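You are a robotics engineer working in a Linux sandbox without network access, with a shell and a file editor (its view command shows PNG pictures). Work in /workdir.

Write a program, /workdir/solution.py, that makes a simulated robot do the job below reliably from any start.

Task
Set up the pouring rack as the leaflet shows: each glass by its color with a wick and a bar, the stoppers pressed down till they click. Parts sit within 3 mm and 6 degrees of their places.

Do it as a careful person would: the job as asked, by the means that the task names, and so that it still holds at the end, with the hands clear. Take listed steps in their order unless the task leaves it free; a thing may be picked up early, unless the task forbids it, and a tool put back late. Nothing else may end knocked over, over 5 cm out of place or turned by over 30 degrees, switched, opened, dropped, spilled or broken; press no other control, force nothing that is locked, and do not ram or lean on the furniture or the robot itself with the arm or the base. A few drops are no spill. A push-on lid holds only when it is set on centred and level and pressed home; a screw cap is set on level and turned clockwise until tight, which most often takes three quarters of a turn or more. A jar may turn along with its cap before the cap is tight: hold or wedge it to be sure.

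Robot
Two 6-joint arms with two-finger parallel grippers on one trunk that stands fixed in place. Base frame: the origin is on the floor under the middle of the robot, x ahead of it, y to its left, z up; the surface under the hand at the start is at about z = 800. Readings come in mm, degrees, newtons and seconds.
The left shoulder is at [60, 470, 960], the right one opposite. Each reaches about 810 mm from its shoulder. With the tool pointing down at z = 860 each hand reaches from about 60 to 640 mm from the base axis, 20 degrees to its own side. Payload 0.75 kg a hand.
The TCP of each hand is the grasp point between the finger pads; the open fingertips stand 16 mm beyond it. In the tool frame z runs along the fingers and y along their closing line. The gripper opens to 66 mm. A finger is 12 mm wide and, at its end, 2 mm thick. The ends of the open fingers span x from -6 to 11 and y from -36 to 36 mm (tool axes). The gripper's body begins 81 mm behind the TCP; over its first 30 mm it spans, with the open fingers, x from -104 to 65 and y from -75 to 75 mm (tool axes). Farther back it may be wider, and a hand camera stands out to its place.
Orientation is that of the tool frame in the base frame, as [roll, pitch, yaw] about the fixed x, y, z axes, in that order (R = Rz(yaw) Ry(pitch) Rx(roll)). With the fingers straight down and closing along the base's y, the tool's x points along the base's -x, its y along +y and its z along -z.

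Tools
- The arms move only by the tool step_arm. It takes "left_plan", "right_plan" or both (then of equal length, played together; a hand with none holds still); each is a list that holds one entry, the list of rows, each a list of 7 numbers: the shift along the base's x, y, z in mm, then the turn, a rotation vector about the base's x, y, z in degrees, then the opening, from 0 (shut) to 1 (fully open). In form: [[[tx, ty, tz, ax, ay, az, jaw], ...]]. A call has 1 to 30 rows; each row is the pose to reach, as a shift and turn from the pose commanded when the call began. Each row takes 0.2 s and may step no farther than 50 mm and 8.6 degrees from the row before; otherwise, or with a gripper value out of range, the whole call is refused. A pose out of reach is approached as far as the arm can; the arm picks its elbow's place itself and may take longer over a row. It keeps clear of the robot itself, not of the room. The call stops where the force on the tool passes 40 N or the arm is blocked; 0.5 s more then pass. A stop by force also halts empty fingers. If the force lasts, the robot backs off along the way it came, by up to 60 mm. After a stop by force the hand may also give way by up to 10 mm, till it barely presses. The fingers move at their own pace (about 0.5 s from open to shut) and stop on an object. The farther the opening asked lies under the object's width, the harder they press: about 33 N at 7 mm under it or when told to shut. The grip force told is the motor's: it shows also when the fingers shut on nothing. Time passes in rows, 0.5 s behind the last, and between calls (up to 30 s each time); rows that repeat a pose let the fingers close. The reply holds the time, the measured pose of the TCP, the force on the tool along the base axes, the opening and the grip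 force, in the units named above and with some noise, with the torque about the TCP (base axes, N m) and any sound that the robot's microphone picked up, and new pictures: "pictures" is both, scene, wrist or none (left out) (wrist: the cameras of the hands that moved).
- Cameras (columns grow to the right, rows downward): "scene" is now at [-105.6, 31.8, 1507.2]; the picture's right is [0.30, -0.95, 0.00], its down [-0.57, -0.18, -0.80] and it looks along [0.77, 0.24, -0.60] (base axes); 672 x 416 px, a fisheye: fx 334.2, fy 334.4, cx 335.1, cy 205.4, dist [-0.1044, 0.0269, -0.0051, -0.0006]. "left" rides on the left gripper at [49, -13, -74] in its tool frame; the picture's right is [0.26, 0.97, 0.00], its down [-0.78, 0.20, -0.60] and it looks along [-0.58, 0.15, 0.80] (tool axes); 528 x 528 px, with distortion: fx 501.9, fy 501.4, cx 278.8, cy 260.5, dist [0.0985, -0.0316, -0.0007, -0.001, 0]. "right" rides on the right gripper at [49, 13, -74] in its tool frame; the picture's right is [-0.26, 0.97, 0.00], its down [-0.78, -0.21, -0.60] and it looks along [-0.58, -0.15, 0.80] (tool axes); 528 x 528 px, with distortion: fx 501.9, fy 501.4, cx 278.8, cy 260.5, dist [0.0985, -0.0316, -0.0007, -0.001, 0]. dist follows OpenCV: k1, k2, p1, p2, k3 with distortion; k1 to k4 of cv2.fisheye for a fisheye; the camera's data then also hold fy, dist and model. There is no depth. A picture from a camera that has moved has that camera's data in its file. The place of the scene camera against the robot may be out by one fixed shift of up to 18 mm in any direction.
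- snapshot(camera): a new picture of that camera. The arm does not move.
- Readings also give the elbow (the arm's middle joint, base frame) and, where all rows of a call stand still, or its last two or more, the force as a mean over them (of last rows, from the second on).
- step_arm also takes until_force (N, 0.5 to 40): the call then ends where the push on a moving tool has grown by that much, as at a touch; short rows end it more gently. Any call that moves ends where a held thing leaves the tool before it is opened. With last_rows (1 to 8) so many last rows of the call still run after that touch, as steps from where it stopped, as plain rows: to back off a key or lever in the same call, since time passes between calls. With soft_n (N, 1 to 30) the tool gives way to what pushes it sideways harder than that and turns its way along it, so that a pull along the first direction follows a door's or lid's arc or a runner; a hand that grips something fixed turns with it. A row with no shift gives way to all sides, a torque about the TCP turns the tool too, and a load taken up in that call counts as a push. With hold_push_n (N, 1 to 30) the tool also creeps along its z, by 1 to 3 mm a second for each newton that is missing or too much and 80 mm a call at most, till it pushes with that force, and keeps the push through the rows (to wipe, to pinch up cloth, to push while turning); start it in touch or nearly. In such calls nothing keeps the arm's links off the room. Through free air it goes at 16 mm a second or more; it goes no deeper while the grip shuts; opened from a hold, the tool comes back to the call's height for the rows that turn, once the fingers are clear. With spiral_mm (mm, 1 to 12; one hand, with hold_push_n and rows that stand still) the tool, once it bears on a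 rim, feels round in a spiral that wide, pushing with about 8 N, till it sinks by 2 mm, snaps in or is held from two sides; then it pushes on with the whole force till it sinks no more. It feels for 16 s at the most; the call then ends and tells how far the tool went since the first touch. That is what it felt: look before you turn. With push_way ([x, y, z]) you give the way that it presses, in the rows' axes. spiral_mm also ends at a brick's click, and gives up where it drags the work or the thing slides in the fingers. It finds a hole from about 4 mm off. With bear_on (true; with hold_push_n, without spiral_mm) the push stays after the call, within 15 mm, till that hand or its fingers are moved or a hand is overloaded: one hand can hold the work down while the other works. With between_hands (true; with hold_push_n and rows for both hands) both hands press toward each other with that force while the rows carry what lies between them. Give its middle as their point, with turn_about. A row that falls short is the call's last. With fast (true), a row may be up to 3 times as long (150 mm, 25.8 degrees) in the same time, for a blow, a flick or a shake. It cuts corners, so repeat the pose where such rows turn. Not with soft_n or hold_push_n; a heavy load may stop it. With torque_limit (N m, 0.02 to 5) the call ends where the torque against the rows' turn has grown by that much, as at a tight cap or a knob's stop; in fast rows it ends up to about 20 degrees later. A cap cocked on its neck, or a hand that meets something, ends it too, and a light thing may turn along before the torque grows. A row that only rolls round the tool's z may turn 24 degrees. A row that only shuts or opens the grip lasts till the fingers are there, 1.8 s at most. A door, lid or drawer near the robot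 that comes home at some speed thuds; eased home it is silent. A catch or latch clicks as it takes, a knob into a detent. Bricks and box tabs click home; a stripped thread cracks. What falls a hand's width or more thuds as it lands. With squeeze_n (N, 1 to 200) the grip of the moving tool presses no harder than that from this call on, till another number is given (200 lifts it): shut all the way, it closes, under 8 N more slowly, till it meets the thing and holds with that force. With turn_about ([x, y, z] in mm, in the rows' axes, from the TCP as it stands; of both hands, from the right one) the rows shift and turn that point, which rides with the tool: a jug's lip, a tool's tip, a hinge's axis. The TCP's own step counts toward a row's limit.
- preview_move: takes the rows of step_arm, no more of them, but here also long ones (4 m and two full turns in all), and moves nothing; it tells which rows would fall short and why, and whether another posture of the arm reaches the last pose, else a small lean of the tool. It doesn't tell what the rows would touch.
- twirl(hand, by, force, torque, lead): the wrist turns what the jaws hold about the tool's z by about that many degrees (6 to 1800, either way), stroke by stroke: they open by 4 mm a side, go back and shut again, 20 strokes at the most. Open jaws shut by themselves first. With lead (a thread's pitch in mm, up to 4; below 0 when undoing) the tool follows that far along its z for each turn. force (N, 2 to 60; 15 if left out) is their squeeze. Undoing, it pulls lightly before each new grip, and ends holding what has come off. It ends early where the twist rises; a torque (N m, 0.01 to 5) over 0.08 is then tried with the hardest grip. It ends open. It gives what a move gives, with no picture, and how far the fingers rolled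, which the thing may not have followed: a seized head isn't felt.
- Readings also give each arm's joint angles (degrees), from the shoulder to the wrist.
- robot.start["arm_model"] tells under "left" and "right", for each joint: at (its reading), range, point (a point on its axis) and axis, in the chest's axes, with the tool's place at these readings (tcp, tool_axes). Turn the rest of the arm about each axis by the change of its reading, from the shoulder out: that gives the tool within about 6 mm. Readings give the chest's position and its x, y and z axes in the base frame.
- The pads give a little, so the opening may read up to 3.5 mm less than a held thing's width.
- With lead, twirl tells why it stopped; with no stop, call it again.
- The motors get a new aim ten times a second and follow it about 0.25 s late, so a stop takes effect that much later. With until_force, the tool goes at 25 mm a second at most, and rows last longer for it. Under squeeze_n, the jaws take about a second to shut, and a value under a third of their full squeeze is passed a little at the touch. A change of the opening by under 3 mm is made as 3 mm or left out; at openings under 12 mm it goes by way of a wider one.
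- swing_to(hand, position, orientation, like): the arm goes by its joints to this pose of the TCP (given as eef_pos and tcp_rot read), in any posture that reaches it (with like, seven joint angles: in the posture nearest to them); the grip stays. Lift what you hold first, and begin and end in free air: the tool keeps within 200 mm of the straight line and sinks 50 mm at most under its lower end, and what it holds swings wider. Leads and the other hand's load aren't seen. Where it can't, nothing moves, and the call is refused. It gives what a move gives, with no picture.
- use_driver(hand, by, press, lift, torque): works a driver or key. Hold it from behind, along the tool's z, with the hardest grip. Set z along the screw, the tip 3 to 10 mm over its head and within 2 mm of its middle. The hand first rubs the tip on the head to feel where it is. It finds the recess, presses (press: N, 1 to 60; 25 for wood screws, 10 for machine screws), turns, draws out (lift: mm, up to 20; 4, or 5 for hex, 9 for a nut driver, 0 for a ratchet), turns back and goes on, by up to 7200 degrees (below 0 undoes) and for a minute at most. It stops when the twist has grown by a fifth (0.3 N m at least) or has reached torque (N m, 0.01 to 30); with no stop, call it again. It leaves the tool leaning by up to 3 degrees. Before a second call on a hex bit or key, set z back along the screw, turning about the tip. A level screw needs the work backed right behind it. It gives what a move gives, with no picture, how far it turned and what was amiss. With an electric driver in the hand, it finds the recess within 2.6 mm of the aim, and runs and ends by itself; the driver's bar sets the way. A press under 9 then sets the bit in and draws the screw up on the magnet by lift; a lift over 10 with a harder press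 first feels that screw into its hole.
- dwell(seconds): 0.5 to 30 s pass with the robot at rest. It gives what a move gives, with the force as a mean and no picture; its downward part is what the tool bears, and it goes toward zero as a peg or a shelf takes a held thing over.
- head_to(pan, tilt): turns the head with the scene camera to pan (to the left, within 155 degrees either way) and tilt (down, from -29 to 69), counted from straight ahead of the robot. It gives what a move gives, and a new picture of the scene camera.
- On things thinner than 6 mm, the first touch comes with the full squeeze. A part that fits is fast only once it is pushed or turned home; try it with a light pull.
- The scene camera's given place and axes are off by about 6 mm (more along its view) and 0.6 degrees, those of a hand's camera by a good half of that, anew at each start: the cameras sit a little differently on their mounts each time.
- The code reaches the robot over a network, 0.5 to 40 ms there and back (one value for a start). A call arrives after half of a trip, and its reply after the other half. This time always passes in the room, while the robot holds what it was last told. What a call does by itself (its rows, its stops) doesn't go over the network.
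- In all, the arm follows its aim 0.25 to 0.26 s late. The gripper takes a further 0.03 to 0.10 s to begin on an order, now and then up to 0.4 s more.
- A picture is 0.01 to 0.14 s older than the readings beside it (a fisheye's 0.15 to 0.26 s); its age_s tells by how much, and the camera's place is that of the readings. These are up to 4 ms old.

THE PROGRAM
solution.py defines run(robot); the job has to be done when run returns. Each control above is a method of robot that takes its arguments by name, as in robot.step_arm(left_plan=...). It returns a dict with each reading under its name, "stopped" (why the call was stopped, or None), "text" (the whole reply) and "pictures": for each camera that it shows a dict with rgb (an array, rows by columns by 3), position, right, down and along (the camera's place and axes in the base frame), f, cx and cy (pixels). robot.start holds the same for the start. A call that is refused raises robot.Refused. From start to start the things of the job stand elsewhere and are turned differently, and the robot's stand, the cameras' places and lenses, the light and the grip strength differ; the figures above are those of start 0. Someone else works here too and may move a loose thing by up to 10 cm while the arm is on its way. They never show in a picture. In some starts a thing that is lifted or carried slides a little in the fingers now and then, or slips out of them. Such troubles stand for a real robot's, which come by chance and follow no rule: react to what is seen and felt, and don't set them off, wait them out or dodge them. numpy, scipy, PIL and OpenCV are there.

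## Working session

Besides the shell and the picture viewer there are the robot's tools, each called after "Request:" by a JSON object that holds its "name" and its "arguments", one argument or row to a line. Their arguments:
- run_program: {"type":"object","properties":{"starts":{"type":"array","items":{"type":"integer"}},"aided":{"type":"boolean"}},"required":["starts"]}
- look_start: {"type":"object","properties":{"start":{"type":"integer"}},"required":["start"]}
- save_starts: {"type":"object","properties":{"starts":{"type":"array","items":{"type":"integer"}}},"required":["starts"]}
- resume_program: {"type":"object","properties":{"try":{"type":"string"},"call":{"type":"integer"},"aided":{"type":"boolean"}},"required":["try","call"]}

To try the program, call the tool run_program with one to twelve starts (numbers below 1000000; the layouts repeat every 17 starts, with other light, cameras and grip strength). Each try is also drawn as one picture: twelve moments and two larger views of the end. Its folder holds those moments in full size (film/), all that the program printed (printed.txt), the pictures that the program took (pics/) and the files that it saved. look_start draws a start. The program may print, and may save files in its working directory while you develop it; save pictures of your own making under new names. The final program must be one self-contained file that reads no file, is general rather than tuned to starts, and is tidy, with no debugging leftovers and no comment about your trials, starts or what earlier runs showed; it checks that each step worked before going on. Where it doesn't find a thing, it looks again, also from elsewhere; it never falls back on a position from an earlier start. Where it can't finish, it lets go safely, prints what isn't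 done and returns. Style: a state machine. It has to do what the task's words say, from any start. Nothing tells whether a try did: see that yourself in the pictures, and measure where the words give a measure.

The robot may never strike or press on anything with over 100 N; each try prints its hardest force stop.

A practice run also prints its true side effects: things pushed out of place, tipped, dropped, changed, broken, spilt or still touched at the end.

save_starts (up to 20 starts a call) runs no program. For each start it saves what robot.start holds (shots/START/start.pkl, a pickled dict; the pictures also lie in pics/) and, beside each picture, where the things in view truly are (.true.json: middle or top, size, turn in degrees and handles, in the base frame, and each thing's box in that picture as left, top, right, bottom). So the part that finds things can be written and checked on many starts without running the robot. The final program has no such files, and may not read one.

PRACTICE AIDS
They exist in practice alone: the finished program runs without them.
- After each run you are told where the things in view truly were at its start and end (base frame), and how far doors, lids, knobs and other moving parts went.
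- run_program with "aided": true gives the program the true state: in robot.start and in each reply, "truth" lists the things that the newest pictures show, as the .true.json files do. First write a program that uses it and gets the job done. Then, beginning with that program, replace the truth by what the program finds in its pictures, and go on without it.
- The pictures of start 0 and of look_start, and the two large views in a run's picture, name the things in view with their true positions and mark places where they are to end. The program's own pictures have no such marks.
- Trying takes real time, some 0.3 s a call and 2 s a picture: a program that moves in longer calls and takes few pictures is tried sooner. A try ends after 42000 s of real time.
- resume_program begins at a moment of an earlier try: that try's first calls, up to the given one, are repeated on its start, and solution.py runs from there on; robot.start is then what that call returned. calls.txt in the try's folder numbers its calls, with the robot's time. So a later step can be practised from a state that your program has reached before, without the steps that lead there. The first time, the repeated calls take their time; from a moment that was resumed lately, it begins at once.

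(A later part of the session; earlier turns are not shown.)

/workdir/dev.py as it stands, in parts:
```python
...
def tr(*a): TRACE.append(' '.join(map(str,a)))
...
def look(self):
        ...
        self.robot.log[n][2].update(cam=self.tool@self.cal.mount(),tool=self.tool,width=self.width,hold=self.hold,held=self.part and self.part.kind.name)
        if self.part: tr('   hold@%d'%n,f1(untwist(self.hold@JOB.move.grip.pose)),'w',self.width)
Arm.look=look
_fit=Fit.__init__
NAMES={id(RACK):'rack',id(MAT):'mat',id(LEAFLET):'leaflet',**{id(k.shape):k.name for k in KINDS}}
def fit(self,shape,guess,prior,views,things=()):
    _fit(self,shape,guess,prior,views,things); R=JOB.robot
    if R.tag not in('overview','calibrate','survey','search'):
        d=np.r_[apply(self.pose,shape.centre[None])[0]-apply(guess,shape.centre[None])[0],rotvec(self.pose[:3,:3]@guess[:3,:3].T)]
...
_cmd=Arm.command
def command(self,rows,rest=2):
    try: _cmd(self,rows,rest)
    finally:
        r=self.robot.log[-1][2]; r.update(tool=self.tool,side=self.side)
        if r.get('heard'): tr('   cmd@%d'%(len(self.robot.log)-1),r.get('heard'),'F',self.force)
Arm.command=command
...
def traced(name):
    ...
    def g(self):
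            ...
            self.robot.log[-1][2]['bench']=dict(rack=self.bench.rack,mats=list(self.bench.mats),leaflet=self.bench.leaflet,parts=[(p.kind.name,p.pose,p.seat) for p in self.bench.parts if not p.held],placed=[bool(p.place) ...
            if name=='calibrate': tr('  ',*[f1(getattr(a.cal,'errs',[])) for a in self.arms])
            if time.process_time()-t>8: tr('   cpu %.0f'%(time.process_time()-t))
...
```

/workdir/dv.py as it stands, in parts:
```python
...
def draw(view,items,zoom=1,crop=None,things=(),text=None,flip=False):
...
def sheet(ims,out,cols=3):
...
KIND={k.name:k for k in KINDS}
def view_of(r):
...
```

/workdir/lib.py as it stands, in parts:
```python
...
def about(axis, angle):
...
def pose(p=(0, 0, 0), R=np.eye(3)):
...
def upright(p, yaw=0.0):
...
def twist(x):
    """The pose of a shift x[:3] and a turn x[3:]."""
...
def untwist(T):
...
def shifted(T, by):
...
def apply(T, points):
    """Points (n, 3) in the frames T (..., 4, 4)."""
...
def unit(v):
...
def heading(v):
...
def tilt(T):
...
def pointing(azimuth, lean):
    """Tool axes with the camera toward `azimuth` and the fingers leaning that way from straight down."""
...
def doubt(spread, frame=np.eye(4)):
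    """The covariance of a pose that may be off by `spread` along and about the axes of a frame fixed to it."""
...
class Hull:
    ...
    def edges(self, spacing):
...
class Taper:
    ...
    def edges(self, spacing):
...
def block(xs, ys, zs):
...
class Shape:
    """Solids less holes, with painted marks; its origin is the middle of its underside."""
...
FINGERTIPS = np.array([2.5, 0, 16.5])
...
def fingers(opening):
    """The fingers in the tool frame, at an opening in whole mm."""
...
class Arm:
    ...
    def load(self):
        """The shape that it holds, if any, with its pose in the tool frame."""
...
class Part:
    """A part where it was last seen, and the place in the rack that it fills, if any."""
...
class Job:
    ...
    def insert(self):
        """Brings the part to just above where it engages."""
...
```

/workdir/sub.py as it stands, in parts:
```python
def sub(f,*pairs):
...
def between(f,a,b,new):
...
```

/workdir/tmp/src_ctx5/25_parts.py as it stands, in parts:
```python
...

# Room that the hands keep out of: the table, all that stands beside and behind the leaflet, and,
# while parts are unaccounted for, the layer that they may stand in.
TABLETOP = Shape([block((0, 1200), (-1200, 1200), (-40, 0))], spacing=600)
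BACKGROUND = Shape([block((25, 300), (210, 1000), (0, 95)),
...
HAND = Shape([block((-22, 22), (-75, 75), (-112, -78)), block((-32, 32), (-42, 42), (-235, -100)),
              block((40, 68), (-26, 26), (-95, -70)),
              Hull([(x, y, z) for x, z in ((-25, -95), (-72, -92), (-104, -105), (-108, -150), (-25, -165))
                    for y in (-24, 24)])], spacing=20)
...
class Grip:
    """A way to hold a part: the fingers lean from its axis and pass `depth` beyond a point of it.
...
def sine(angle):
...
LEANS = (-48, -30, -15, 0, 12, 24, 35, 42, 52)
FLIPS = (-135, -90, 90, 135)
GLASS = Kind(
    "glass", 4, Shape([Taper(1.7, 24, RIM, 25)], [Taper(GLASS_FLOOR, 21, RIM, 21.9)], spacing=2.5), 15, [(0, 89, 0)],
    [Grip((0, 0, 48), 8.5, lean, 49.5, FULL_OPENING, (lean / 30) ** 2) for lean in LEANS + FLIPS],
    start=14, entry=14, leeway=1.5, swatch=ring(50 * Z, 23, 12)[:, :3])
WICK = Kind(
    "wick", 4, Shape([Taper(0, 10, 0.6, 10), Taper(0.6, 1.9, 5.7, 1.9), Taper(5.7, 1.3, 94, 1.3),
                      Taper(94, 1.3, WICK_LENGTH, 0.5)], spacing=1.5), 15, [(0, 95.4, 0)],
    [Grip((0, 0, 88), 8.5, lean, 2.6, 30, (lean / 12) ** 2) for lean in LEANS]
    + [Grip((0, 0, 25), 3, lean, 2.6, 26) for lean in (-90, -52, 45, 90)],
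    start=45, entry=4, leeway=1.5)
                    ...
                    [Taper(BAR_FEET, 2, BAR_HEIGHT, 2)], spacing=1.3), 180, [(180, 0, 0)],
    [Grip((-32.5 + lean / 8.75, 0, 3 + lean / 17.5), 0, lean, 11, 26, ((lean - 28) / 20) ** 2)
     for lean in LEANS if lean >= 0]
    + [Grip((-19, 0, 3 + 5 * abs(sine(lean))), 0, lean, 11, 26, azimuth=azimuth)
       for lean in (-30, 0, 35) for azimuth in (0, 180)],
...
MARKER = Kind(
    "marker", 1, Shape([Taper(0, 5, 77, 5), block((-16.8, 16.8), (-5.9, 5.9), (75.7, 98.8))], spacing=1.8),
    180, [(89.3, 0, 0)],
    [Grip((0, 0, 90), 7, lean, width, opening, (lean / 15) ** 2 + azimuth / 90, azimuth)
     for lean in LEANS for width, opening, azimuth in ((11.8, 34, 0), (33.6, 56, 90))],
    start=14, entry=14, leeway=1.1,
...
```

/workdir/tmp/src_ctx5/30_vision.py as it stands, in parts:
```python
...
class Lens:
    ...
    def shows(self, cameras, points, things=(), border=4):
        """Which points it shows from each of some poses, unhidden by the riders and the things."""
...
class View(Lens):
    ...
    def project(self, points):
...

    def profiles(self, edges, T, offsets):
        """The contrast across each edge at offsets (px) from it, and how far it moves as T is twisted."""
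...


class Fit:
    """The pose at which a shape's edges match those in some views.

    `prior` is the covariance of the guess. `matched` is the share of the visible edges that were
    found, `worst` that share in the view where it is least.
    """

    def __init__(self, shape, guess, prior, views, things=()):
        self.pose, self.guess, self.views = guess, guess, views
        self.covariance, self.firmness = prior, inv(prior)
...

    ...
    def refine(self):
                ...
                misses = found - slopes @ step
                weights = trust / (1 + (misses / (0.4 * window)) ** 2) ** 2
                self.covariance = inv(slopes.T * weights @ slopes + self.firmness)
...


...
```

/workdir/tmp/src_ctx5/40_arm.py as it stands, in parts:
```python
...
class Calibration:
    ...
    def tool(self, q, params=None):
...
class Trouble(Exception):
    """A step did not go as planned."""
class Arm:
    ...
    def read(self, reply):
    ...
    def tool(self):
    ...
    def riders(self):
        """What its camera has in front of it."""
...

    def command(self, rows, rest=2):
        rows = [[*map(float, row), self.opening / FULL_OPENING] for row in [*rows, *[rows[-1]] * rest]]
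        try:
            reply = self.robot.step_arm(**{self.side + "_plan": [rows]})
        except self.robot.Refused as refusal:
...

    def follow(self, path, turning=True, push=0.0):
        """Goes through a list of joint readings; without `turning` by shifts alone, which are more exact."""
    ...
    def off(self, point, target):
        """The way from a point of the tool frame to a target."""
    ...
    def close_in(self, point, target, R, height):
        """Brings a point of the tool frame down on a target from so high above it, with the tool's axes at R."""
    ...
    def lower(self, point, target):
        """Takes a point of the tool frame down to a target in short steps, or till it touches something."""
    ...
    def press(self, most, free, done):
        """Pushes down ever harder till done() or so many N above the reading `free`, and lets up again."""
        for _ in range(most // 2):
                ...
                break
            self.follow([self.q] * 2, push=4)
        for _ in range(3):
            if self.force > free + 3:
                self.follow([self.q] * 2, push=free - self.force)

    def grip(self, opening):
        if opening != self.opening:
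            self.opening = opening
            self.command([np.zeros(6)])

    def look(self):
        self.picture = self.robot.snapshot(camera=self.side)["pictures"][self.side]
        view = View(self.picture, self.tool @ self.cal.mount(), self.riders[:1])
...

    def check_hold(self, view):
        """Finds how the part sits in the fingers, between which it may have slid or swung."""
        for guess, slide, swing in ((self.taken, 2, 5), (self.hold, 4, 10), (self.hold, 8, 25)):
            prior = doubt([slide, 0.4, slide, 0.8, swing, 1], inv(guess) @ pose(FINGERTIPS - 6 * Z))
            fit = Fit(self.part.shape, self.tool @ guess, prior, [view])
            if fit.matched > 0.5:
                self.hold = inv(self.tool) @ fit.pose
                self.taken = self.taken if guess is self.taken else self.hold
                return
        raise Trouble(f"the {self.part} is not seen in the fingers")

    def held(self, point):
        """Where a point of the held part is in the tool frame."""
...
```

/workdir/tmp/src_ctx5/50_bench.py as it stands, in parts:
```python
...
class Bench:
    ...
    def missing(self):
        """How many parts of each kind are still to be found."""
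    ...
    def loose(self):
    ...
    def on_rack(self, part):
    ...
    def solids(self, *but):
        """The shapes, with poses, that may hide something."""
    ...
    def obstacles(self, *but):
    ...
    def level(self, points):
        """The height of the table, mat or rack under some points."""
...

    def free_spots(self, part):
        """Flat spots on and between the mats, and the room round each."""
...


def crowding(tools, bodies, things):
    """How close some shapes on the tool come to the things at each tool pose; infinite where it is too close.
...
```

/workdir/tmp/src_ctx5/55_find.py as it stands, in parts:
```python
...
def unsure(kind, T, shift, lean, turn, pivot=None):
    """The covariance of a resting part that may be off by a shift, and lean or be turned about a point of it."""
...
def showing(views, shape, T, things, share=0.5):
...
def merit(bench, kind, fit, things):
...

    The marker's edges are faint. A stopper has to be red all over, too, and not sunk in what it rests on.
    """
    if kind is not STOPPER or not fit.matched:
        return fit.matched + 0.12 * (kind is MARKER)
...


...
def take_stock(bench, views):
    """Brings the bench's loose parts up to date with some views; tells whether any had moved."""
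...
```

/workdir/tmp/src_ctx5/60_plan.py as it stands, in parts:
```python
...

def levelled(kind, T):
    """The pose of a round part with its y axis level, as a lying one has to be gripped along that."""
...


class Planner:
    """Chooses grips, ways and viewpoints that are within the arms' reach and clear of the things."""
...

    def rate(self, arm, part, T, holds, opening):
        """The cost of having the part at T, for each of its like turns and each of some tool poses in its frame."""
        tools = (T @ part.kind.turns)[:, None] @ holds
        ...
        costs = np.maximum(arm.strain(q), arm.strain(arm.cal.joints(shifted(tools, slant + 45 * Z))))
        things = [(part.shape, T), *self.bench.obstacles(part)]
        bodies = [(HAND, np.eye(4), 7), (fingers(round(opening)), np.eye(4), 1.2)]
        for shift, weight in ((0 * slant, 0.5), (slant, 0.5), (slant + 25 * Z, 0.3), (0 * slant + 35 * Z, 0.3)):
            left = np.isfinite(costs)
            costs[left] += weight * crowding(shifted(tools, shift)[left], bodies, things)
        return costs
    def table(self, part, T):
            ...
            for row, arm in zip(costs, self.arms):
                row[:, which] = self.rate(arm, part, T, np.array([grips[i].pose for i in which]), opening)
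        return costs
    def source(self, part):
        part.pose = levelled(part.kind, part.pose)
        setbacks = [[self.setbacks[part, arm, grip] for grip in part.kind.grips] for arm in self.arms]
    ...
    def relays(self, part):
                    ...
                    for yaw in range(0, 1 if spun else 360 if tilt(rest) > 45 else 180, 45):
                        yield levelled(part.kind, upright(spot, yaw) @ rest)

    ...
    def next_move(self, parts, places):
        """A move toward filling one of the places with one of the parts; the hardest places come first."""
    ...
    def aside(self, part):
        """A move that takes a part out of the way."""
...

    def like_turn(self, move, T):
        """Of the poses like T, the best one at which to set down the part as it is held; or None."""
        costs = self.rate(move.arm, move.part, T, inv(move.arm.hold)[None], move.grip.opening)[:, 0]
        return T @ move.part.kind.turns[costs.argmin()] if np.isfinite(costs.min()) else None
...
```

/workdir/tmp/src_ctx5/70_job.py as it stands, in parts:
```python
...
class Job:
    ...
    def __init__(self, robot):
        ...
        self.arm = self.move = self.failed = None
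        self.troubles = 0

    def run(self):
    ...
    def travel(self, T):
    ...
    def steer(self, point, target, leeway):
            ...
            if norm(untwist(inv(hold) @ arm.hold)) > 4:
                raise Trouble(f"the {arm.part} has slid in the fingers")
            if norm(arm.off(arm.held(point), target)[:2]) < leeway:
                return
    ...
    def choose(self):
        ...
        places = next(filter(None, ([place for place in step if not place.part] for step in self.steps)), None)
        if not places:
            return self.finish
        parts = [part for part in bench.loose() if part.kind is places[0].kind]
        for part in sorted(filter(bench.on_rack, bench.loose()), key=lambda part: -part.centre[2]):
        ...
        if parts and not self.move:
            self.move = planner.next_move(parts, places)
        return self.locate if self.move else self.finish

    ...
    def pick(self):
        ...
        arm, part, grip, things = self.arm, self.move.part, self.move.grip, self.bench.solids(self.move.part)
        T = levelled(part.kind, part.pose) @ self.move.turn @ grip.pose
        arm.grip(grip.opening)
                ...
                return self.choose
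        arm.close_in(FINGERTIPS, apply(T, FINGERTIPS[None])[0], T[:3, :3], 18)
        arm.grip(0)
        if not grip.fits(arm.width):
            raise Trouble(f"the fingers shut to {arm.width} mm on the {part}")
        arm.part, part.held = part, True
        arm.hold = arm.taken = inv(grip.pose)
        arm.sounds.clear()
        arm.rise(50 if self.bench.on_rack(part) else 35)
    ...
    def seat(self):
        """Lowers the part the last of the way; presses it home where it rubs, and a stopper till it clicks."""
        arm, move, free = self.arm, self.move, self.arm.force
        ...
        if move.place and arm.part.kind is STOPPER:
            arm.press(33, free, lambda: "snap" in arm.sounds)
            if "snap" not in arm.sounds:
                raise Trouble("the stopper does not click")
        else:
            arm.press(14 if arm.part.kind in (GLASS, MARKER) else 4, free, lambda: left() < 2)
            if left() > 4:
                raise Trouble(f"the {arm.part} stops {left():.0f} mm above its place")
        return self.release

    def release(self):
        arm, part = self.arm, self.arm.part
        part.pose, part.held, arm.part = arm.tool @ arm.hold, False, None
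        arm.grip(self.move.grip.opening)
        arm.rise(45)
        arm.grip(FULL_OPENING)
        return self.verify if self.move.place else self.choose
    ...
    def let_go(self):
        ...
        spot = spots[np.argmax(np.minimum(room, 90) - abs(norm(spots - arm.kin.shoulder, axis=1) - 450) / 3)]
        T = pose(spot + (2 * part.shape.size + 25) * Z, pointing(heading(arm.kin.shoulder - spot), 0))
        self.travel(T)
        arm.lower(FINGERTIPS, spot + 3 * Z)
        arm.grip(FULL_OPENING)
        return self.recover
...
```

View /workdir/tmp/a.png

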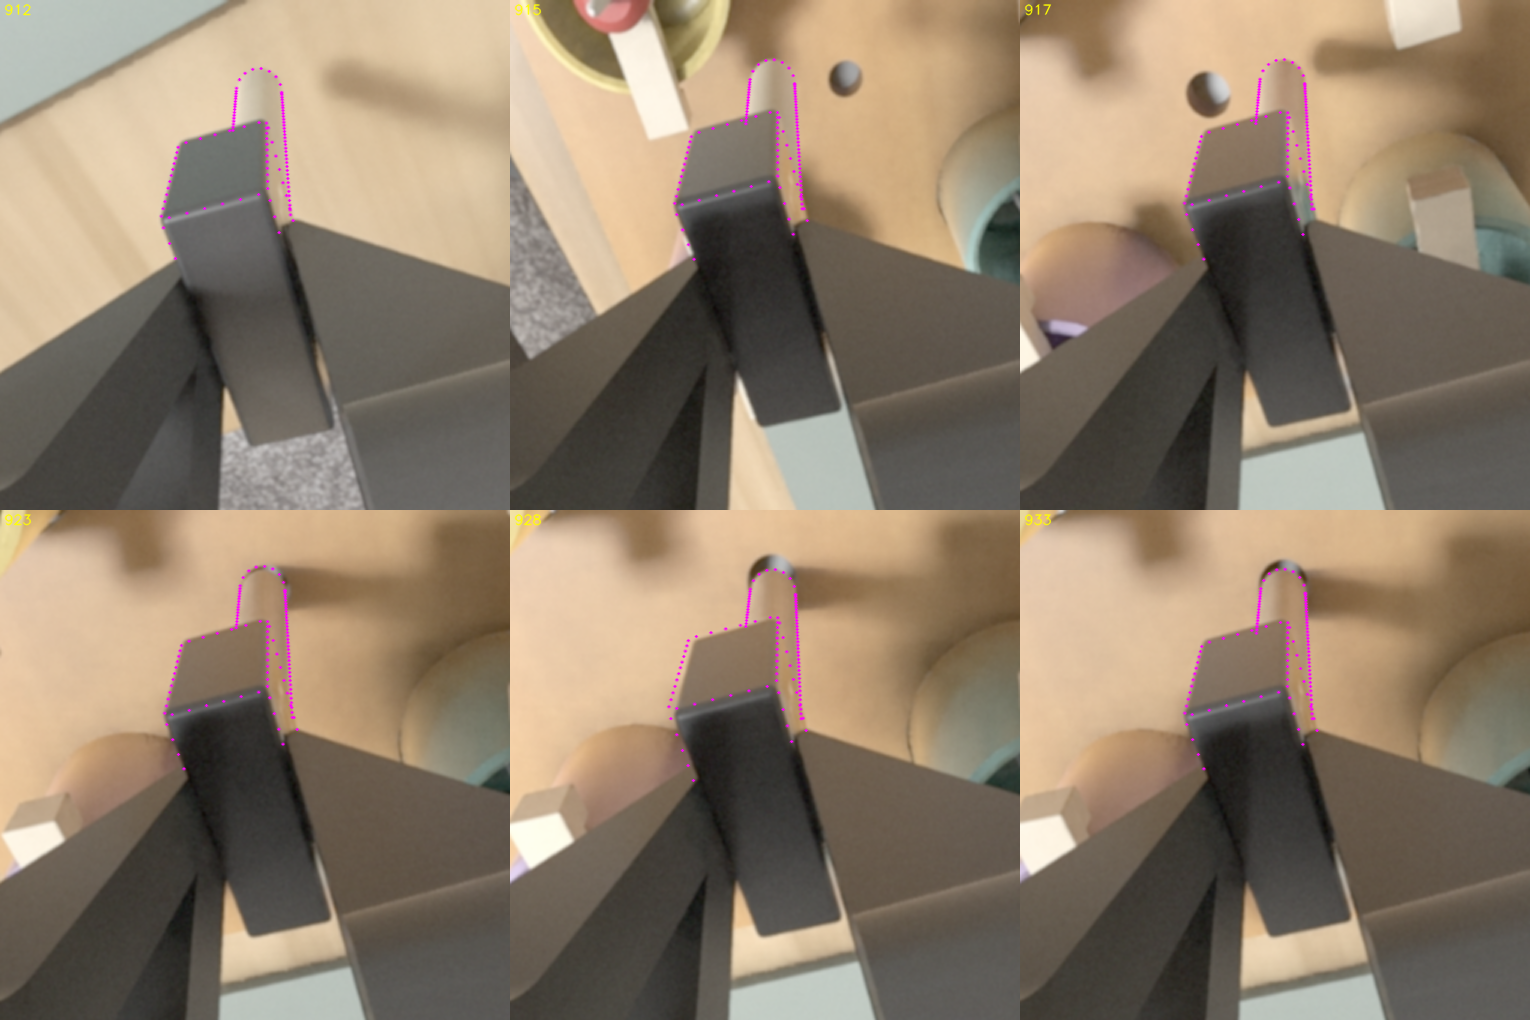

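```bash
cd /workdir && export OMP_NUM_THREADS=1 OPENBLAS_NUM_THREADS=1 && cat > tmp/p6.py <<'E'
from st import *
L=load('019_start6')
r=[r for n,kw,r,t in L if n=='snapshot'][-1]
for x in r['truth']: print(x)
L=load('019_start7'); last=None
for i,(n,kw,r,t) in enumerate(L):
    if 'bench' in r and i>440:
        w=[T[:3,3].round() for k,T,s in r['bench']['parts'] if k=='wick' and tilt(T)>20]
        if str(w)!=last: print(i,t,w); last=str(w)
V=[view_of(r) for n,kw,r,t in L[461:473] if 'cam' in r]
T=[T for k,T,s in L[472][2]['bench']['parts'] if k=='wick' and tilt(T)>20][0]
sheet([cv2.resize(draw(v,[(WICK.shape,T)]),(400,400)) for v in V],'/workdir/tmp/a.png',cols=4)
E
python3 tmp/p6.py | cut -c1-250
```

```text
{'name': 'pouring rack', 'centre': [420.0, -74.0, 814.0], 'size': [190.0, 190.0, 28.0], 'yaw': 7.0, 'tilt': 0, 'foot_top_z': [800.0, 828.0]}
{'name': 'pink votive glass', 'centre': [368.0, -33.0, 849.0], 'size': [50.0, 50.0, 65.0], 'yaw': -176.0, 'tilt': 0, 'foot_top_z': [816.0, 881.0]}
{'name': 'votive wick', 'centre': [462.0, -21.0, 871.0], 'size': [20.0, 20.0, 99.0], 'yaw': 99.0, 'tilt': 0, 'foot_top_z': [822.0, 921.0]}
{'name': 'wick bar', 'centre': [476.0, -114.0, 882.0], 'size': [68.0, 16.0, 12.0], 'yaw': 6.0, 'tilt': 0, 'foot_top_z': [876.0, 888.0]}
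{'name': 'teal votive glass', 'centre': [462.0, -20.0, 849.0], 'size': [50.0, 50.0, 65.0], 'yaw': -21.0, 'tilt': 0, 'foot_top_z': [816.0, 881.0]}
{'name': 'votive wick', 'centre': [368.0, -33.0, 871.0], 'size': [20.0, 20.0, 99.0], 'yaw': 160.0, 'tilt': 0, 'foot_top_z': [822.0, 921.0]}
{'name': 'wick bar', 'centre': [462.0, -20.0, 882.0], 'size': [68.0, 16.0, 12.0], 'yaw': -174.0, 'tilt': 0, 'foot_top_z': [876.0, 888.0]}
{'name': 'yellow votive glass', 'centre': [380.0, -129.0, 849.0], 'size': [50.0, 50.0, 65.0], 'yaw': 114.0, 'tilt': 0, 'foot_top_z': [816.0, 881.0]}
{'name': 'votive wick', 'centre': [380.0, -129.0, 871.0], 'size': [20.0, 20.0, 99.0], 'yaw': 148.0, 'tilt': 0, 'foot_top_z': [822.0, 921.0]}
{'name': 'wick bar', 'centre': [380.0, -129.0, 882.0], 'size': [68.0, 16.0, 12.0], 'yaw': -173.0, 'tilt': 0, 'foot_top_z': [876.0, 888.0]}
{'name': 'purple votive glass', 'centre': [475.0, -115.0, 849.0], 'size': [50.0, 50.0, 65.0], 'yaw': 159.0, 'tilt': 0, 'foot_top_z': [816.0, 881.0]}
{'name': 'votive wick', 'centre': [475.0, -115.0, 871.0], 'size': [20.0, 20.0, 99.0], 'yaw': -153.0, 'tilt': 0, 'foot_top_z': [822.0, 921.0]}
{'name': 'wick bar', 'centre': [368.0, -33.0, 882.0], 'size': [68.0, 16.0, 12.0], 'yaw': 7.0, 'tilt': 0, 'foot_top_z': [876.0, 888.0]}
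{'name': 'scent marker', 'centre': [420.0, -74.0, 865.0], 'size': [34.0, 12.0, 99.0], 'yaw': 7.0, 'tilt': 0, 'foot_top_z': [816.0, 915.0]}
{'name': 'wick stopper', 'centre': [462.0, -21.0, 896.0], 'size': [16.0, 16.0, 15.0], 'yaw': -137.0, 'tilt': 0, 'foot_top_z': [888.0, 903.0]}
{'name': 'wick stopper', 'centre': [380.0, -129.0, 896.0], 'size': [16.0, 16.0, 15.0], 'yaw': -134.0, 'tilt': 0, 'foot_top_z': [888.0, 903.0]}
444 insert []
472 search [array([ 553., -220.,  803.])]
559 search [array([ 553., -220.,  803.]), array([390., 139., 818.])]
646 pick [array([ 553., -220.,  803.])]
656 release [array([ 553., -220.,  803.]), array([399.,  51., 818.])]
664 locate [array([ 553., -220.,  803.]), array([400.,  51., 817.])]
681 locate [array([ 553., -220.,  803.]), array([399.,  51., 817.])]
691 pick [array([ 553., -220.,  803.])]
701 release [array([ 553., -220.,  803.]), array([399.,  50., 817.])]
709 locate [array([ 553., -220.,  803.]), array([398.,  49., 817.])]
719 pick [array([ 553., -220.,  803.])]
778 search [array([ 553., -220.,  803.]), array([384., 120., 818.])]
783 locate [array([ 553., -220.,  803.]), array([385., 121., 817.])]
793 pick [array([ 553., -220.,  803.])]
```

View /workdir/tmp/a.png

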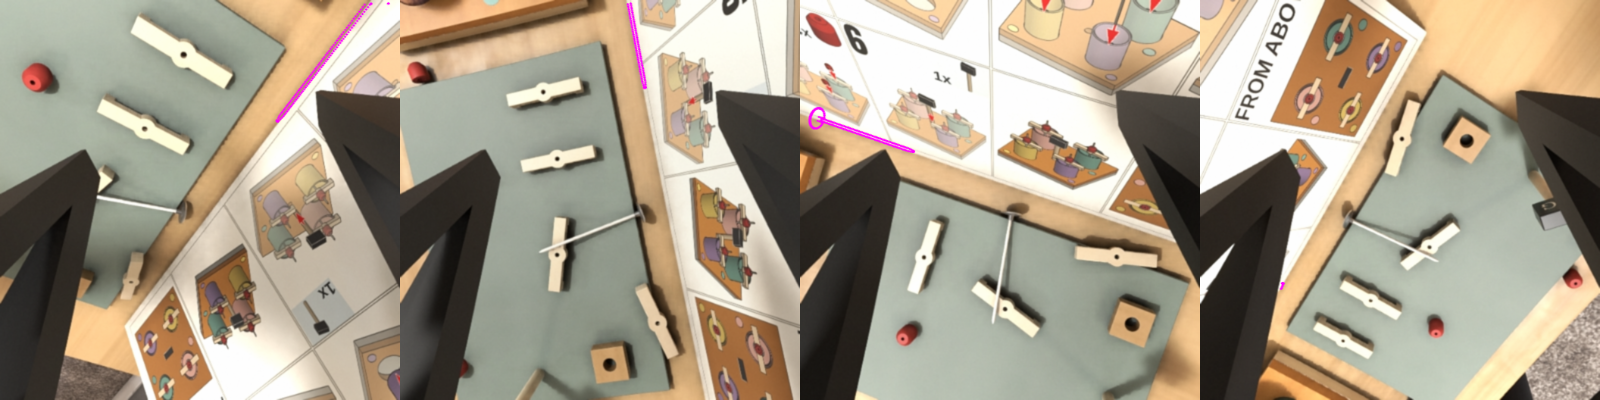

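```bash
cd /workdir && export OMP_NUM_THREADS=1 OPENBLAS_NUM_THREADS=1 && cat > tmp/ed1.py <<'E'
import sys; sys.path.insert(0,'/workdir')
from sub import *
sub('30_vision.py',
("""    `prior` is the covariance of the guess. `matched` is the share of the visible edges that were
    found, `worst` that share in the view where it is least.
    \"\"\"
""","""    `prior` is the covariance of the guess. `matched` is the share of the visible edges that were
    found, `worst` that share in the view where it is least. Neighbouring points of an edge err
    alike, so they count as no more than so many `clues`.
    \"\"\"
"""),
("def __init__(self, shape, guess, prior, views, things=()):\n        self.pose, self.guess, self.views = guess, guess, views",
 "def __init__(self, shape, guess, prior, views, things=(), clues=np.inf):\n        self.pose, self.guess, self.views, self.clues = guess, guess, views, clues"),
("weights = trust / (1 + (misses / (0.4 * window)) ** 2) ** 2","weights = trust * min(1, self.clues / len(trust)) / (1 + (misses / (0.4 * window)) ** 2) ** 2"))
between('40_arm.py','    def check_hold','    def held',
'''    def check_hold(self, view):
        """Finds how the part sits in the fingers. It counts as slid or swung only where that fits clearly better."""
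        best, taken = 0.5, self.taken
        for slide, swing, handicap in ((0.6, 1.2, 0), (3, 3, 0.12), (8, 15, 0.22)):
            prior = doubt([slide, 0.3, slide, 0.5, swing, 0.7], inv(taken) @ pose(FINGERTIPS - 6 * Z))
            fit = Fit(self.part.shape, self.tool @ taken, prior, [view], clues=30)
            if fit.matched - handicap > best and (not handicap or len(fit.edges[0]) > 25):
                best, self.hold = fit.matched - handicap, inv(self.tool) @ fit.pose
                self.taken = self.hold if handicap else taken

''')
E
python3 tmp/ed1.py && python3 build.py rec.py dev.py && cat > tmp/h1.py <<'E'
from st import *
import copy
rng=np.random.default_rng(0)
def grip_of(kind,hold): return min(kind.grips,key=lambda g:norm(untwist(hold@g.pose)))
for run in sys.argv[1:]:
    L=load(run); J=job_at(L,150); arm=None; out=[]
    for i,(n,kw,r,t) in enumerate(L):
        if not r.get('held'): continue
        v=view_of(r); v.riders=v.riders[:1]; a=J.arms[v.side=='right']; a.read([x[2] for x in L[:i] if x[0]=='step_arm'][-1]); kind=KIND[r['held']]
        if t=='pick':
            g=grip_of(kind,r['hold']); a.part=Part(kind,np.eye(4)); a.hold=a.taken=inv(g.pose); out.append([i,kind.name,round(np.degrees(np.arctan2(g.pose[0,2],-g.pose[2,2])))])
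        tk=a.taken; a.check_hold(v); f=kind.mouth if kind.mouth is not None else 0*Z
        e=apply(g.pose@a.hold,f[None])[0]-f; out[-1].append(np.r_[e[0],e[2],untwist(g.pose@a.hold)[4],a.taken is not tk])
    for o in out:
        E=np.array(o[3:])
        if E[:,3].any() or np.ptp(E[:,0])>0.7 or abs(E[:,:2]).max()>2: print(run[4:],*o[:3],' '.join('(%.1f %.1f %.1f%s)'%(*e[:3],'*'*int(e[3])) for e in E))
    print(run,len(out),'x spread',np.median([np.ptp(np.array(o[3:])[:,0]) for o in out]).round(2))
E
(python3 tmp/h1.py 019_start{1,2,4} > tmp/o1 2>&1 & python3 tmp/h1.py 019_start{6,7,13} > tmp/o2 2>&1; wait); cat tmp/o1 tmp/o2 | cut -c1-220
```

```text
start1 241 glass 24 (0.2 0.2 0.2) (0.8 -0.3 -0.5) (0.9 -0.3 -0.6) (2.7 -0.2 -2.3*) (2.9 -0.2 -2.5)
start1 786 marker 0 (0.9 -0.2 -0.6) (0.9 -0.0 -0.7) (1.0 -0.1 -0.5) (0.6 -1.9 -0.5*) (0.5 -1.9 -0.5) (0.6 -1.9 -0.5) (0.6 -1.9 -0.5)
019_start1 17 x spread 0.05
019_start2 11 x spread 0.08
start4 172 glass -48 (1.2 0.2 -1.4) (2.4 0.8 -2.9) (5.1 2.4 -2.3*) (5.8 1.0 -3.1)
start4 482 bar 0 (-0.5 0.2 -0.3) (-0.5 0.3 -0.2) (-0.7 0.0 -0.7*) (-0.6 0.2 -0.8)
start4 554 bar 24 (0.4 -0.9 1.1*) (0.2 -0.7 1.2) (0.2 -0.5 1.0) (0.1 -0.4 0.9) (0.2 -0.7 1.1) (0.2 -0.7 1.1) (0.2 -0.5 1.0) (0.2 -0.6 1.0)
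start4 648 bar 0 (-2.7 1.8 -0.9*) (-2.8 1.7 -0.7) (-2.7 1.9 -0.9) (-2.8 1.8 -0.8)
019_start4 20 x spread 0.07
start6 148 glass 42 (0.4 1.9 -0.7) (0.2 2.0 -0.5) (0.4 1.9 -0.6) (0.2 2.0 -0.5) (-0.8 2.2 0.5*) (-0.9 2.2 0.6) (-0.9 2.2 0.6) (-0.9 2.2 0.6) (-0.8 2.2 0.5)
start6 899 marker 0 (-0.1 0.2 -0.3) (-0.2 0.1 -0.3) (-0.2 0.1 -0.2) (-0.4 -0.8 -0.5*)
019_start6 20 x spread 0.1
019_start7 17 x spread 0.07
start13 864 stopper 52 (-0.6 -0.4 0.4) (-0.2 -1.7 1.2*) (-0.2 -1.7 1.0) (-0.1 -1.7 1.0)
start13 912 marker 0 (-0.0 0.0 -0.2) (0.5 -4.1 -0.6*) (0.5 -4.3 -0.6) (0.5 -4.3 -0.5) (0.5 -4.2 -0.5) (0.5 -4.3 -0.7) (0.5 -4.3 -0.5) (0.7 -4.3 -0.8)
019_start13 21 x spread 0.09
```

```bash
cd /workdir && export OMP_NUM_THREADS=1 OPENBLAS_NUM_THREADS=1 && python3 tmp/v.py 019_start4 168-194 4 380
```

```text
(no output)
```

View /workdir/tmp/a.png

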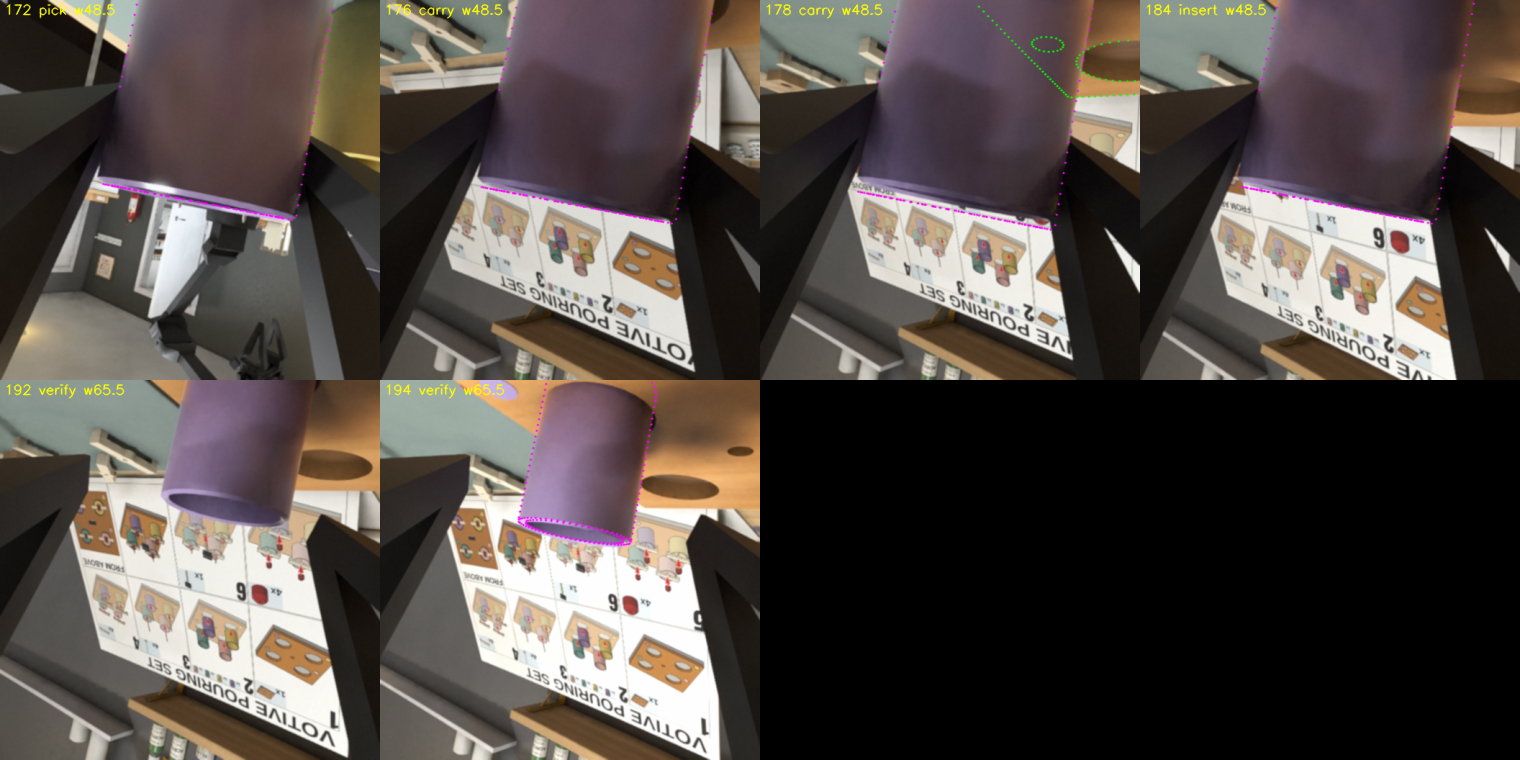

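```bash
cd /workdir && export OMP_NUM_THREADS=1 OPENBLAS_NUM_THREADS=1 && python3 - <<'E'
s=open('tmp/h1.py').read()
s=s.replace("for run in sys.argv","M=[]\n_f=Fit.__init__\ndef f(self,*a,**k): _f(self,*a,**k); M.append('%.2f'%self.matched)\nFit.__init__=f\nfor run in sys.argv")
s=s.replace("tk=a.taken; a.check_hold(v);","tk=a.taken; M.clear(); a.check_hold(v); prev=globals().get('cur'); cur=M[0]\n        if a.taken is not tk: print('    ',i,t,prev,'->',M)\n       ")
open('tmp/h2.py','w').write(s)
E
(python3 tmp/h2.py 019_start{1,4} > tmp/o1 2>&1 & python3 tmp/h2.py 019_start{6,13} > tmp/o2 2>&1; wait); cat tmp/o1 tmp/o2 | grep '^    ' | cut -c1-220
```

```text
     253 insert 0.88 -> ['0.76', '0.92', '0.89']
     797 insert 0.82 -> ['0.72', '0.88', '0.89']
     178 carry 0.87 -> ['0.74', '0.95', '0.95']
     486 carry 0.64 -> ['0.66', '0.79', '0.77']
     554 pick 0.67 -> ['0.76', '0.89', '0.74']
     648 pick 0.82 -> ['0.61', '0.89', '0.90']
     171 recover 1.00 -> ['0.51', '0.96', '0.96']
     910 insert 0.73 -> ['0.65', '0.86', '0.86']
     867 carry 0.64 -> ['0.58', '0.76', '0.77']
     915 carry 0.87 -> ['0.59', '0.85', '0.89']
```

```bash
cd /workdir && export OMP_NUM_THREADS=1 OPENBLAS_NUM_THREADS=1 && cat > tmp/ed2.py <<'E'
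import sys; sys.path.insert(0,'/workdir')
from sub import *
sub('25_parts.py',
("# Room that the hands keep out of: the table, all that stands beside and behind the leaflet, and,\n# while parts are unaccounted for, the layer that they may stand in.\nTABLETOP = Shape([block((0, 1200), (-1200, 1200), (-40, 0))], spacing=600)",
 "# Room that the hands keep out of: the table, the robot's base plate, all that stands beside and behind\n# the leaflet, and, while parts are unaccounted for, the layer that they may stand in.\nTABLETOP = Shape([block((0, 1200), (-1200, 1200), (-40, 0)), block((-300, 195), (-1200, 1200), (-40, 42))], spacing=600)"),
("FULL_OPENING, (lean / 30) ** 2) for lean in LEANS + FLIPS],","FULL_OPENING, (lean / 30) ** 2 + 3 * (lean < -40))\n     for lean in LEANS + FLIPS],"),
("Grip((-32.5 + lean / 8.75, 0, 3 + lean / 17.5), 0, lean, 11, 26, ((lean - 28) / 20) ** 2)","Grip((-29.5, 0, 4.5 + abs(2.5 - 5 * sine(lean))), 0, lean, 11, 26, ((lean - 28) / 20) ** 2)"),
("start=14, entry=14, leeway=1.5, swatch","start=14, entry=14, leeway=1.3, swatch"))
sub('40_arm.py',
("    def command(self, rows, rest=2):","    def command(self, rows, rest=2, **how):"),
("""step_arm(**{self.side + "_plan": [rows]})""","""step_arm(**{self.side + "_plan": [rows]}, **how)"""),
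('''so many N above the reading `free`, and lets up again."""''','''so many N above the reading `free`."""'''),
("""            self.follow([self.q] * 2, push=4)
        for _ in range(3):""","""            self.follow([self.q] * 2, push=4)

    def feel_in(self):
        \"\"\"Feels round for the hole whose rim the part bears on.\"\"\"
        self.command([np.zeros(6)], hold_push_n=8, spiral_mm=3, push_way=[0, 0, -1])

    def let_up(self, free):
        for _ in range(3):"""))
sub('50_bench.py',
("    def free_spots(self, part):",'''    def rested(self, part):
        """The pose to grip a part at: not sunk in what it rests on, and if it lies and is round, with y level."""
        skin, lying = apply(part.pose, part.shape.skin), part.kind.round and 10 < tilt(part.pose) < 170
        sunk = np.clip((self.level(skin) - skin[:, 2]).max() - 1, 0, 4) * (not self.on_rack(part))
        return shifted(part.pose, sunk * Z) @ upright(np.zeros(3), heading(part.pose[2, :2]) * lying)

    def free_spots(self, part):'''))
between('60_plan.py','def levelled','class Planner','')
sub('60_plan.py',
("part.pose = levelled(part.kind, part.pose)","part.pose = self.bench.rested(part)"),
("yield levelled(part.kind, upright(spot, yaw) @ rest)","yield upright(spot, yaw) @ rest"),
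("    def rate(self, arm, part, T, holds, opening):\n","    def rate(self, arm, part, T, holds, grip):\n"),
("        things = [(part.shape, T), *self.bench.obstacles(part)]\n        bodies = [(HAND, np.eye(4), 7), (fingers(round(opening)), np.eye(4), 1.2)]\n",
 "        things, left = self.bench.obstacles(part), np.isfinite(costs)\n"
 "        costs[left] += 0.2 * crowding(tools[left], [(fingers(round(grip.width)), np.eye(4), 0.3)], things)\n"
 "        bodies = [(HAND, np.eye(4), 7), (fingers(round(grip.opening)), np.eye(4), 1.2)]\n"),
("shifted(tools, shift)[left], bodies, things)","shifted(tools, shift)[left], bodies, [(part.shape, T), *things])"),
("np.array([grips[i].pose for i in which]), opening)","np.array([grips[i].pose for i in which]), grips[which[0]])"),
("inv(move.arm.hold)[None], move.grip.opening)","inv(move.arm.hold)[None], move.grip)"))
sub('70_job.py',
("> 4:\n                raise Trouble(f\"the {arm.part} has slid","> 7:\n                raise Trouble(f\"the {arm.part} has slid"),
("T = levelled(part.kind, part.pose) @ self.move.turn @ grip.pose","T = self.bench.rested(part) @ self.move.turn @ grip.pose"),
("""        arm.close_in(FINGERTIPS, apply(T, FINGERTIPS[None])[0], T[:3, :3], 18)
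        arm.grip(0)
""","""        tips = apply(T, FINGERTIPS[None])[0]
        for leeway in (1.8, 2.2, 3.5):
            arm.close_in(FINGERTIPS, tips, T[:3, :3], 18)
            if norm(arm.off(FINGERTIPS, tips)) < leeway:
                break
        else:
            raise Trouble(f"the fingers do not get to the {part}")
        arm.grip(0)
"""),
("        arm.hold = arm.taken = inv(grip.pose)\n","        arm.hold = arm.taken = inv(grip.pose @ twist(untwist(inv(T) @ arm.tool) * [1, 0, 1, 0, 1, 0]))\n"),
("""            arm.press(33, free, lambda: "snap" in arm.sounds)
            if "snap" not in arm.sounds:
                raise Trouble("the stopper does not click")
        else:
            arm.press(14 if arm.part.kind in (GLASS, MARKER) else 4, free, lambda: left() < 2)
            if left() > 4:
                raise Trouble(f"the {arm.part} stops {left():.0f} mm above its place")
        return self.release
""","""            arm.press(33, free, lambda: "snap" in arm.sounds)
            arm.let_up(free)
            if "snap" not in arm.sounds:
                raise Trouble("the stopper does not click")
            return self.release
        arm.press(4, free, lambda: left() < 2)
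        if left() > 2.5 and move.place and arm.part.kind in (GLASS, MARKER):
            arm.feel_in()
        arm.let_up(free)
        if left() > 2.5:
            arm.look()
        if left() > (3 if move.place and arm.part.kind is not WICK else 7):
            raise Trouble(f"the {arm.part} stops {left():.0f} mm above its place")
        return self.release
"""),
("presses it home where it rubs, and a stopper till it clicks.","feels for the hole where it catches; presses a stopper till it clicks."),
("""        T = pose(spot + (2 * part.shape.size + 25) * Z, pointing(heading(arm.kin.shoulder - spot), 0))
        self.travel(T)
        arm.lower(FINGERTIPS, spot + 3 * Z)
""","""        R = about(Z, heading(spot - arm.kin.shoulder) - arm.q[0]) @ arm.tool[:3, :3]
        lowest = min(apply(arm.hold, part.shape.skin), key=lambda point: (R @ point)[2])
        self.travel(pose(spot + 25 * Z - R @ lowest, R))
        arm.lower(lowest, spot - 8 * Z)
"""))
sub('55_find.py',
('''    The marker's edges are faint. A stopper has to be red all over, too, and not sunk in what it rests on.
    """
''','''    The marker's edges are faint. A wick has to differ from what is on either side of it.
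    A stopper has to be red all over, and not sunk in what it rests on.
    """
    if kind is WICK:
        stick = apply(fit.pose, np.outer(np.arange(12, 90, 3), Z))
        return min(fit.matched, 0.1 + np.mean(np.concatenate([view.ridge(stick, 4, things) for view in fit.views])))
'''))
sub('30_vision.py',
("    def profiles(self, edges, T, offsets):",'''    def ridge(self, points, aside, things):
        """Of those points of a line that it shows, which differ in colour from both sides."""
        across = aside * unit(np.cross(points[-1] - points[0], points[0] - self.pose[:3, 3]))
        points = points[self.shows(self.pose, points, things)]
        left, middle, right = (self.shade[tuple(np.clip(self.project(points + side * across), 0, self.size - 1)
                                                .round().astype(int).T[::-1])] for side in (-1, 0, 1))
        return np.minimum(norm(middle - left, axis=1), norm(middle - right, axis=1)) > 0.15

    def profiles(self, edges, T, offsets):'''))
E
python3 tmp/ed2.py && sed -i 's/def command(self,rows,rest=2):/def command(self,rows,rest=2,**how):/; s/try: _cmd(self,rows,rest)/try: _cmd(self,rows,rest,**how)/' dev.py && python3 - <<'E'
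s=open('/workdir/dev.py').read()
s=s.replace("        if r.get('heard')","        if how: tr('   cmd@%d'%(len(self.robot.log)-1),'spiral F',self.force)\n        if r.get('heard')")
s=s.replace("            if name=='calibrate'","            self.robot.log[-1][2]['cal']={a.side:a.cal.params for a in self.arms}\n            if name=='calibrate'")
s=s.replace("def fit(self,shape,guess,prior,views,things=()):\n    _fit(self,shape,guess,prior,views,things);","def fit(self,shape,guess,prior,views,things=(),**k):\n    _fit(self,shape,guess,prior,views,things,**k);")
s=s.replace("if R.tag not in('overview','calibrate','survey','search'):","if R.tag not in('overview','calibrate','survey','search') and not k:")
s=s.replace("def look(self):\n    n=len(self.robot.log)","def look(self):\n    n=len(self.robot.log); tk=self.taken")
s=s.replace("'w',self.width)","'w',self.width,'SLIDE' if self.taken is not tk else '')")
open('/workdir/dev.py','w').write(s)
E
python3 build.py rec.py dev.py && grep -n levelled src/*.py; cat > tmp/p7.py <<'E'
from st import *
for run,tag in [(f'019_start{s}','survey') for s in (1,2,4,6,7,13)]+[('019_start7','search')]:
    L=load(run); idx=[i for i,x in enumerate(L) if x[3]==tag and 'bench' in x[2]]
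    lo=0
    for i in idx:
        J=job_at(L,i); b=J.bench; V=[view_of(r) for n,kw,r,t in L[lo:i+1] if t==tag and 'cam' in r]; lo=i+1; out=[]
        for p in b.loose():
            if p.kind is WICK:
                th=b.solids(p); seen=showing(V,p.shape,p.pose,th)
                if len(seen)<2: continue
                f=Fit(p.shape,p.pose,unsure(WICK,p.pose,1.5,3,5),seen,th); stick=apply(f.pose,np.outer(np.arange(12,90,3),Z))
                out.append('%.2f/%.2f t%d'%(f.matched,np.mean(np.concatenate([v.ridge(stick,4,th) for v in seen])),tilt(p.pose)))
        print(run,i,out)
E
python3 tmp/p7.py; python3 tmp/p1.py 019_start2 019_start4 | grep -A1 source | cut -c1-200
```

```text
019_start1 106 ['0.95/1.00 t0', '0.86/1.00 t0', '0.84/0.92 t0', '0.85/0.99 t0']
019_start2 100 ['0.84/0.95 t0', '0.85/0.98 t0', '0.86/0.87 t0', '0.78/0.87 t0']
019_start4 102 ['0.92/0.96 t0', '0.88/0.99 t0', '0.87/0.98 t0', '0.91/0.99 t0']
019_start6 95 ['0.79/0.83 t0', '0.87/1.00 t0', '0.87/0.94 t0', '0.80/1.00 t0']
019_start7 104 ['0.86/0.98 t0', '0.89/0.99 t0', '0.81/0.99 t0', '0.88/1.00 t0']
019_start13 100 ['0.87/0.97 t0', '0.84/0.94 t0', '0.88/0.99 t0', '0.90/1.00 t0']
019_start7 472 ['0.68/0.56 t91']
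019_start7 559 ['0.77/0.77 t0', '0.87/0.92 t1', '0.82/1.00 t94']
019_start7 778 ['0.84/1.00 t94']
 source [[inf inf inf inf inf inf inf inf inf inf inf inf]
 [inf 2.1 inf inf inf inf inf inf inf 1.5 inf inf]]
--
 source [[inf inf inf inf inf inf inf inf inf inf inf inf inf inf inf inf inf inf inf inf inf inf inf]
 [3.5 3.1 2.3 1.8 2.1 2.8 3.2 inf inf inf inf inf inf inf inf inf inf inf inf inf inf inf inf]]
```

```bash
cd /workdir && export OMP_NUM_THREADS=1 OPENBLAS_NUM_THREADS=1 && cat > tmp/ed3.py <<'E'
import sys; sys.path.insert(0,'/workdir')
from sub import *
sub('55_find.py',("0.1 + np.mean(np.concatenate([view.ridge(stick, 4, things) for view in fit.views])))","np.mean(np.concatenate([view.ridge(stick, 4, things) for view in fit.views])) - 0.05)"),
("    if kind is WICK:\n        stick","    if kind is WICK and fit.matched:\n        stick"))
sub('25_parts.py',("4.5 + abs(2.5 - 5 * sine(lean))","4.75 + abs(2.25 - 5 * sine(lean))"),("0, lean, 11, 26, azimuth=azimuth)","0, lean, 11, 19, azimuth=azimuth)"))
sub('50_bench.py',(".max() - 1, 0, 4)",".max() - 0.6, 0, 4)"))
sub('60_plan.py',("    def like_turn(self",'''    def clearing(self, parts, places):
        """A move that takes aside the part that keeps all of some parts from their places."""
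        for other in sorted(self.bench.loose(), key=lambda other: min(norm(other.centre - part.centre) for part in parts)):
            other.held = True
            helps = other not in parts and self.next_move(parts, places)
            other.held = False
            if helps and (move := self.aside(other)):
                return move

    def like_turn(self'''))
sub('70_job.py',("self.move = planner.next_move(parts, places)\n","self.move = planner.next_move(parts, places) or planner.clearing(parts, places)\n"),
("        if not places:\n            return self.finish\n","        self.decisions += 1\n        if not places or self.decisions > 3 * self.PATIENCE:\n            return self.finish\n"),
("        self.troubles = 0\n","        self.troubles = self.decisions = 0\n"))
E
python3 tmp/ed3.py && python3 build.py rec.py dev.py && cat > tmp/p8.py <<'E'
from st import *
L=load('019_start7'); J=job_at(L,460); b=J.bench; V=[view_of(r) for n,kw,r,t in L[461:473] if 'cam' in r]; print(b.missing()); t=time.time(); take_stock(b,V); print(b.missing(),time.time()-t,b.parts[-1],b.parts[-1].pose)
places=[p for p in J.steps[1] if not p.part]; m=J.planner.next_move([b.parts[-1]],places[:1]); print(m and (m.arm.side,m.to,m.grip.pose))
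for run in ('019_start2','019_start4'):
    L=load(run); J=job_at(L,len(L)-1); t=time.time(); print(J.choose().__name__,time.time()-t)
E
python3 tmp/p8.py
```

```text
Counter({<lib.Kind object at 0x7fdf1fc1f390>: 1})
Counter() 7.738309621810913 wick [[  -0.07    0.15   -0.99  525.81]
 [  -0.01   -0.99   -0.15 -428.63]
 [  -1.     -0.      0.07  811.87]
 [   0.      0.      0.      1.  ]]
None
locate 3.1561105251312256
locate 0.3341093063354492
```

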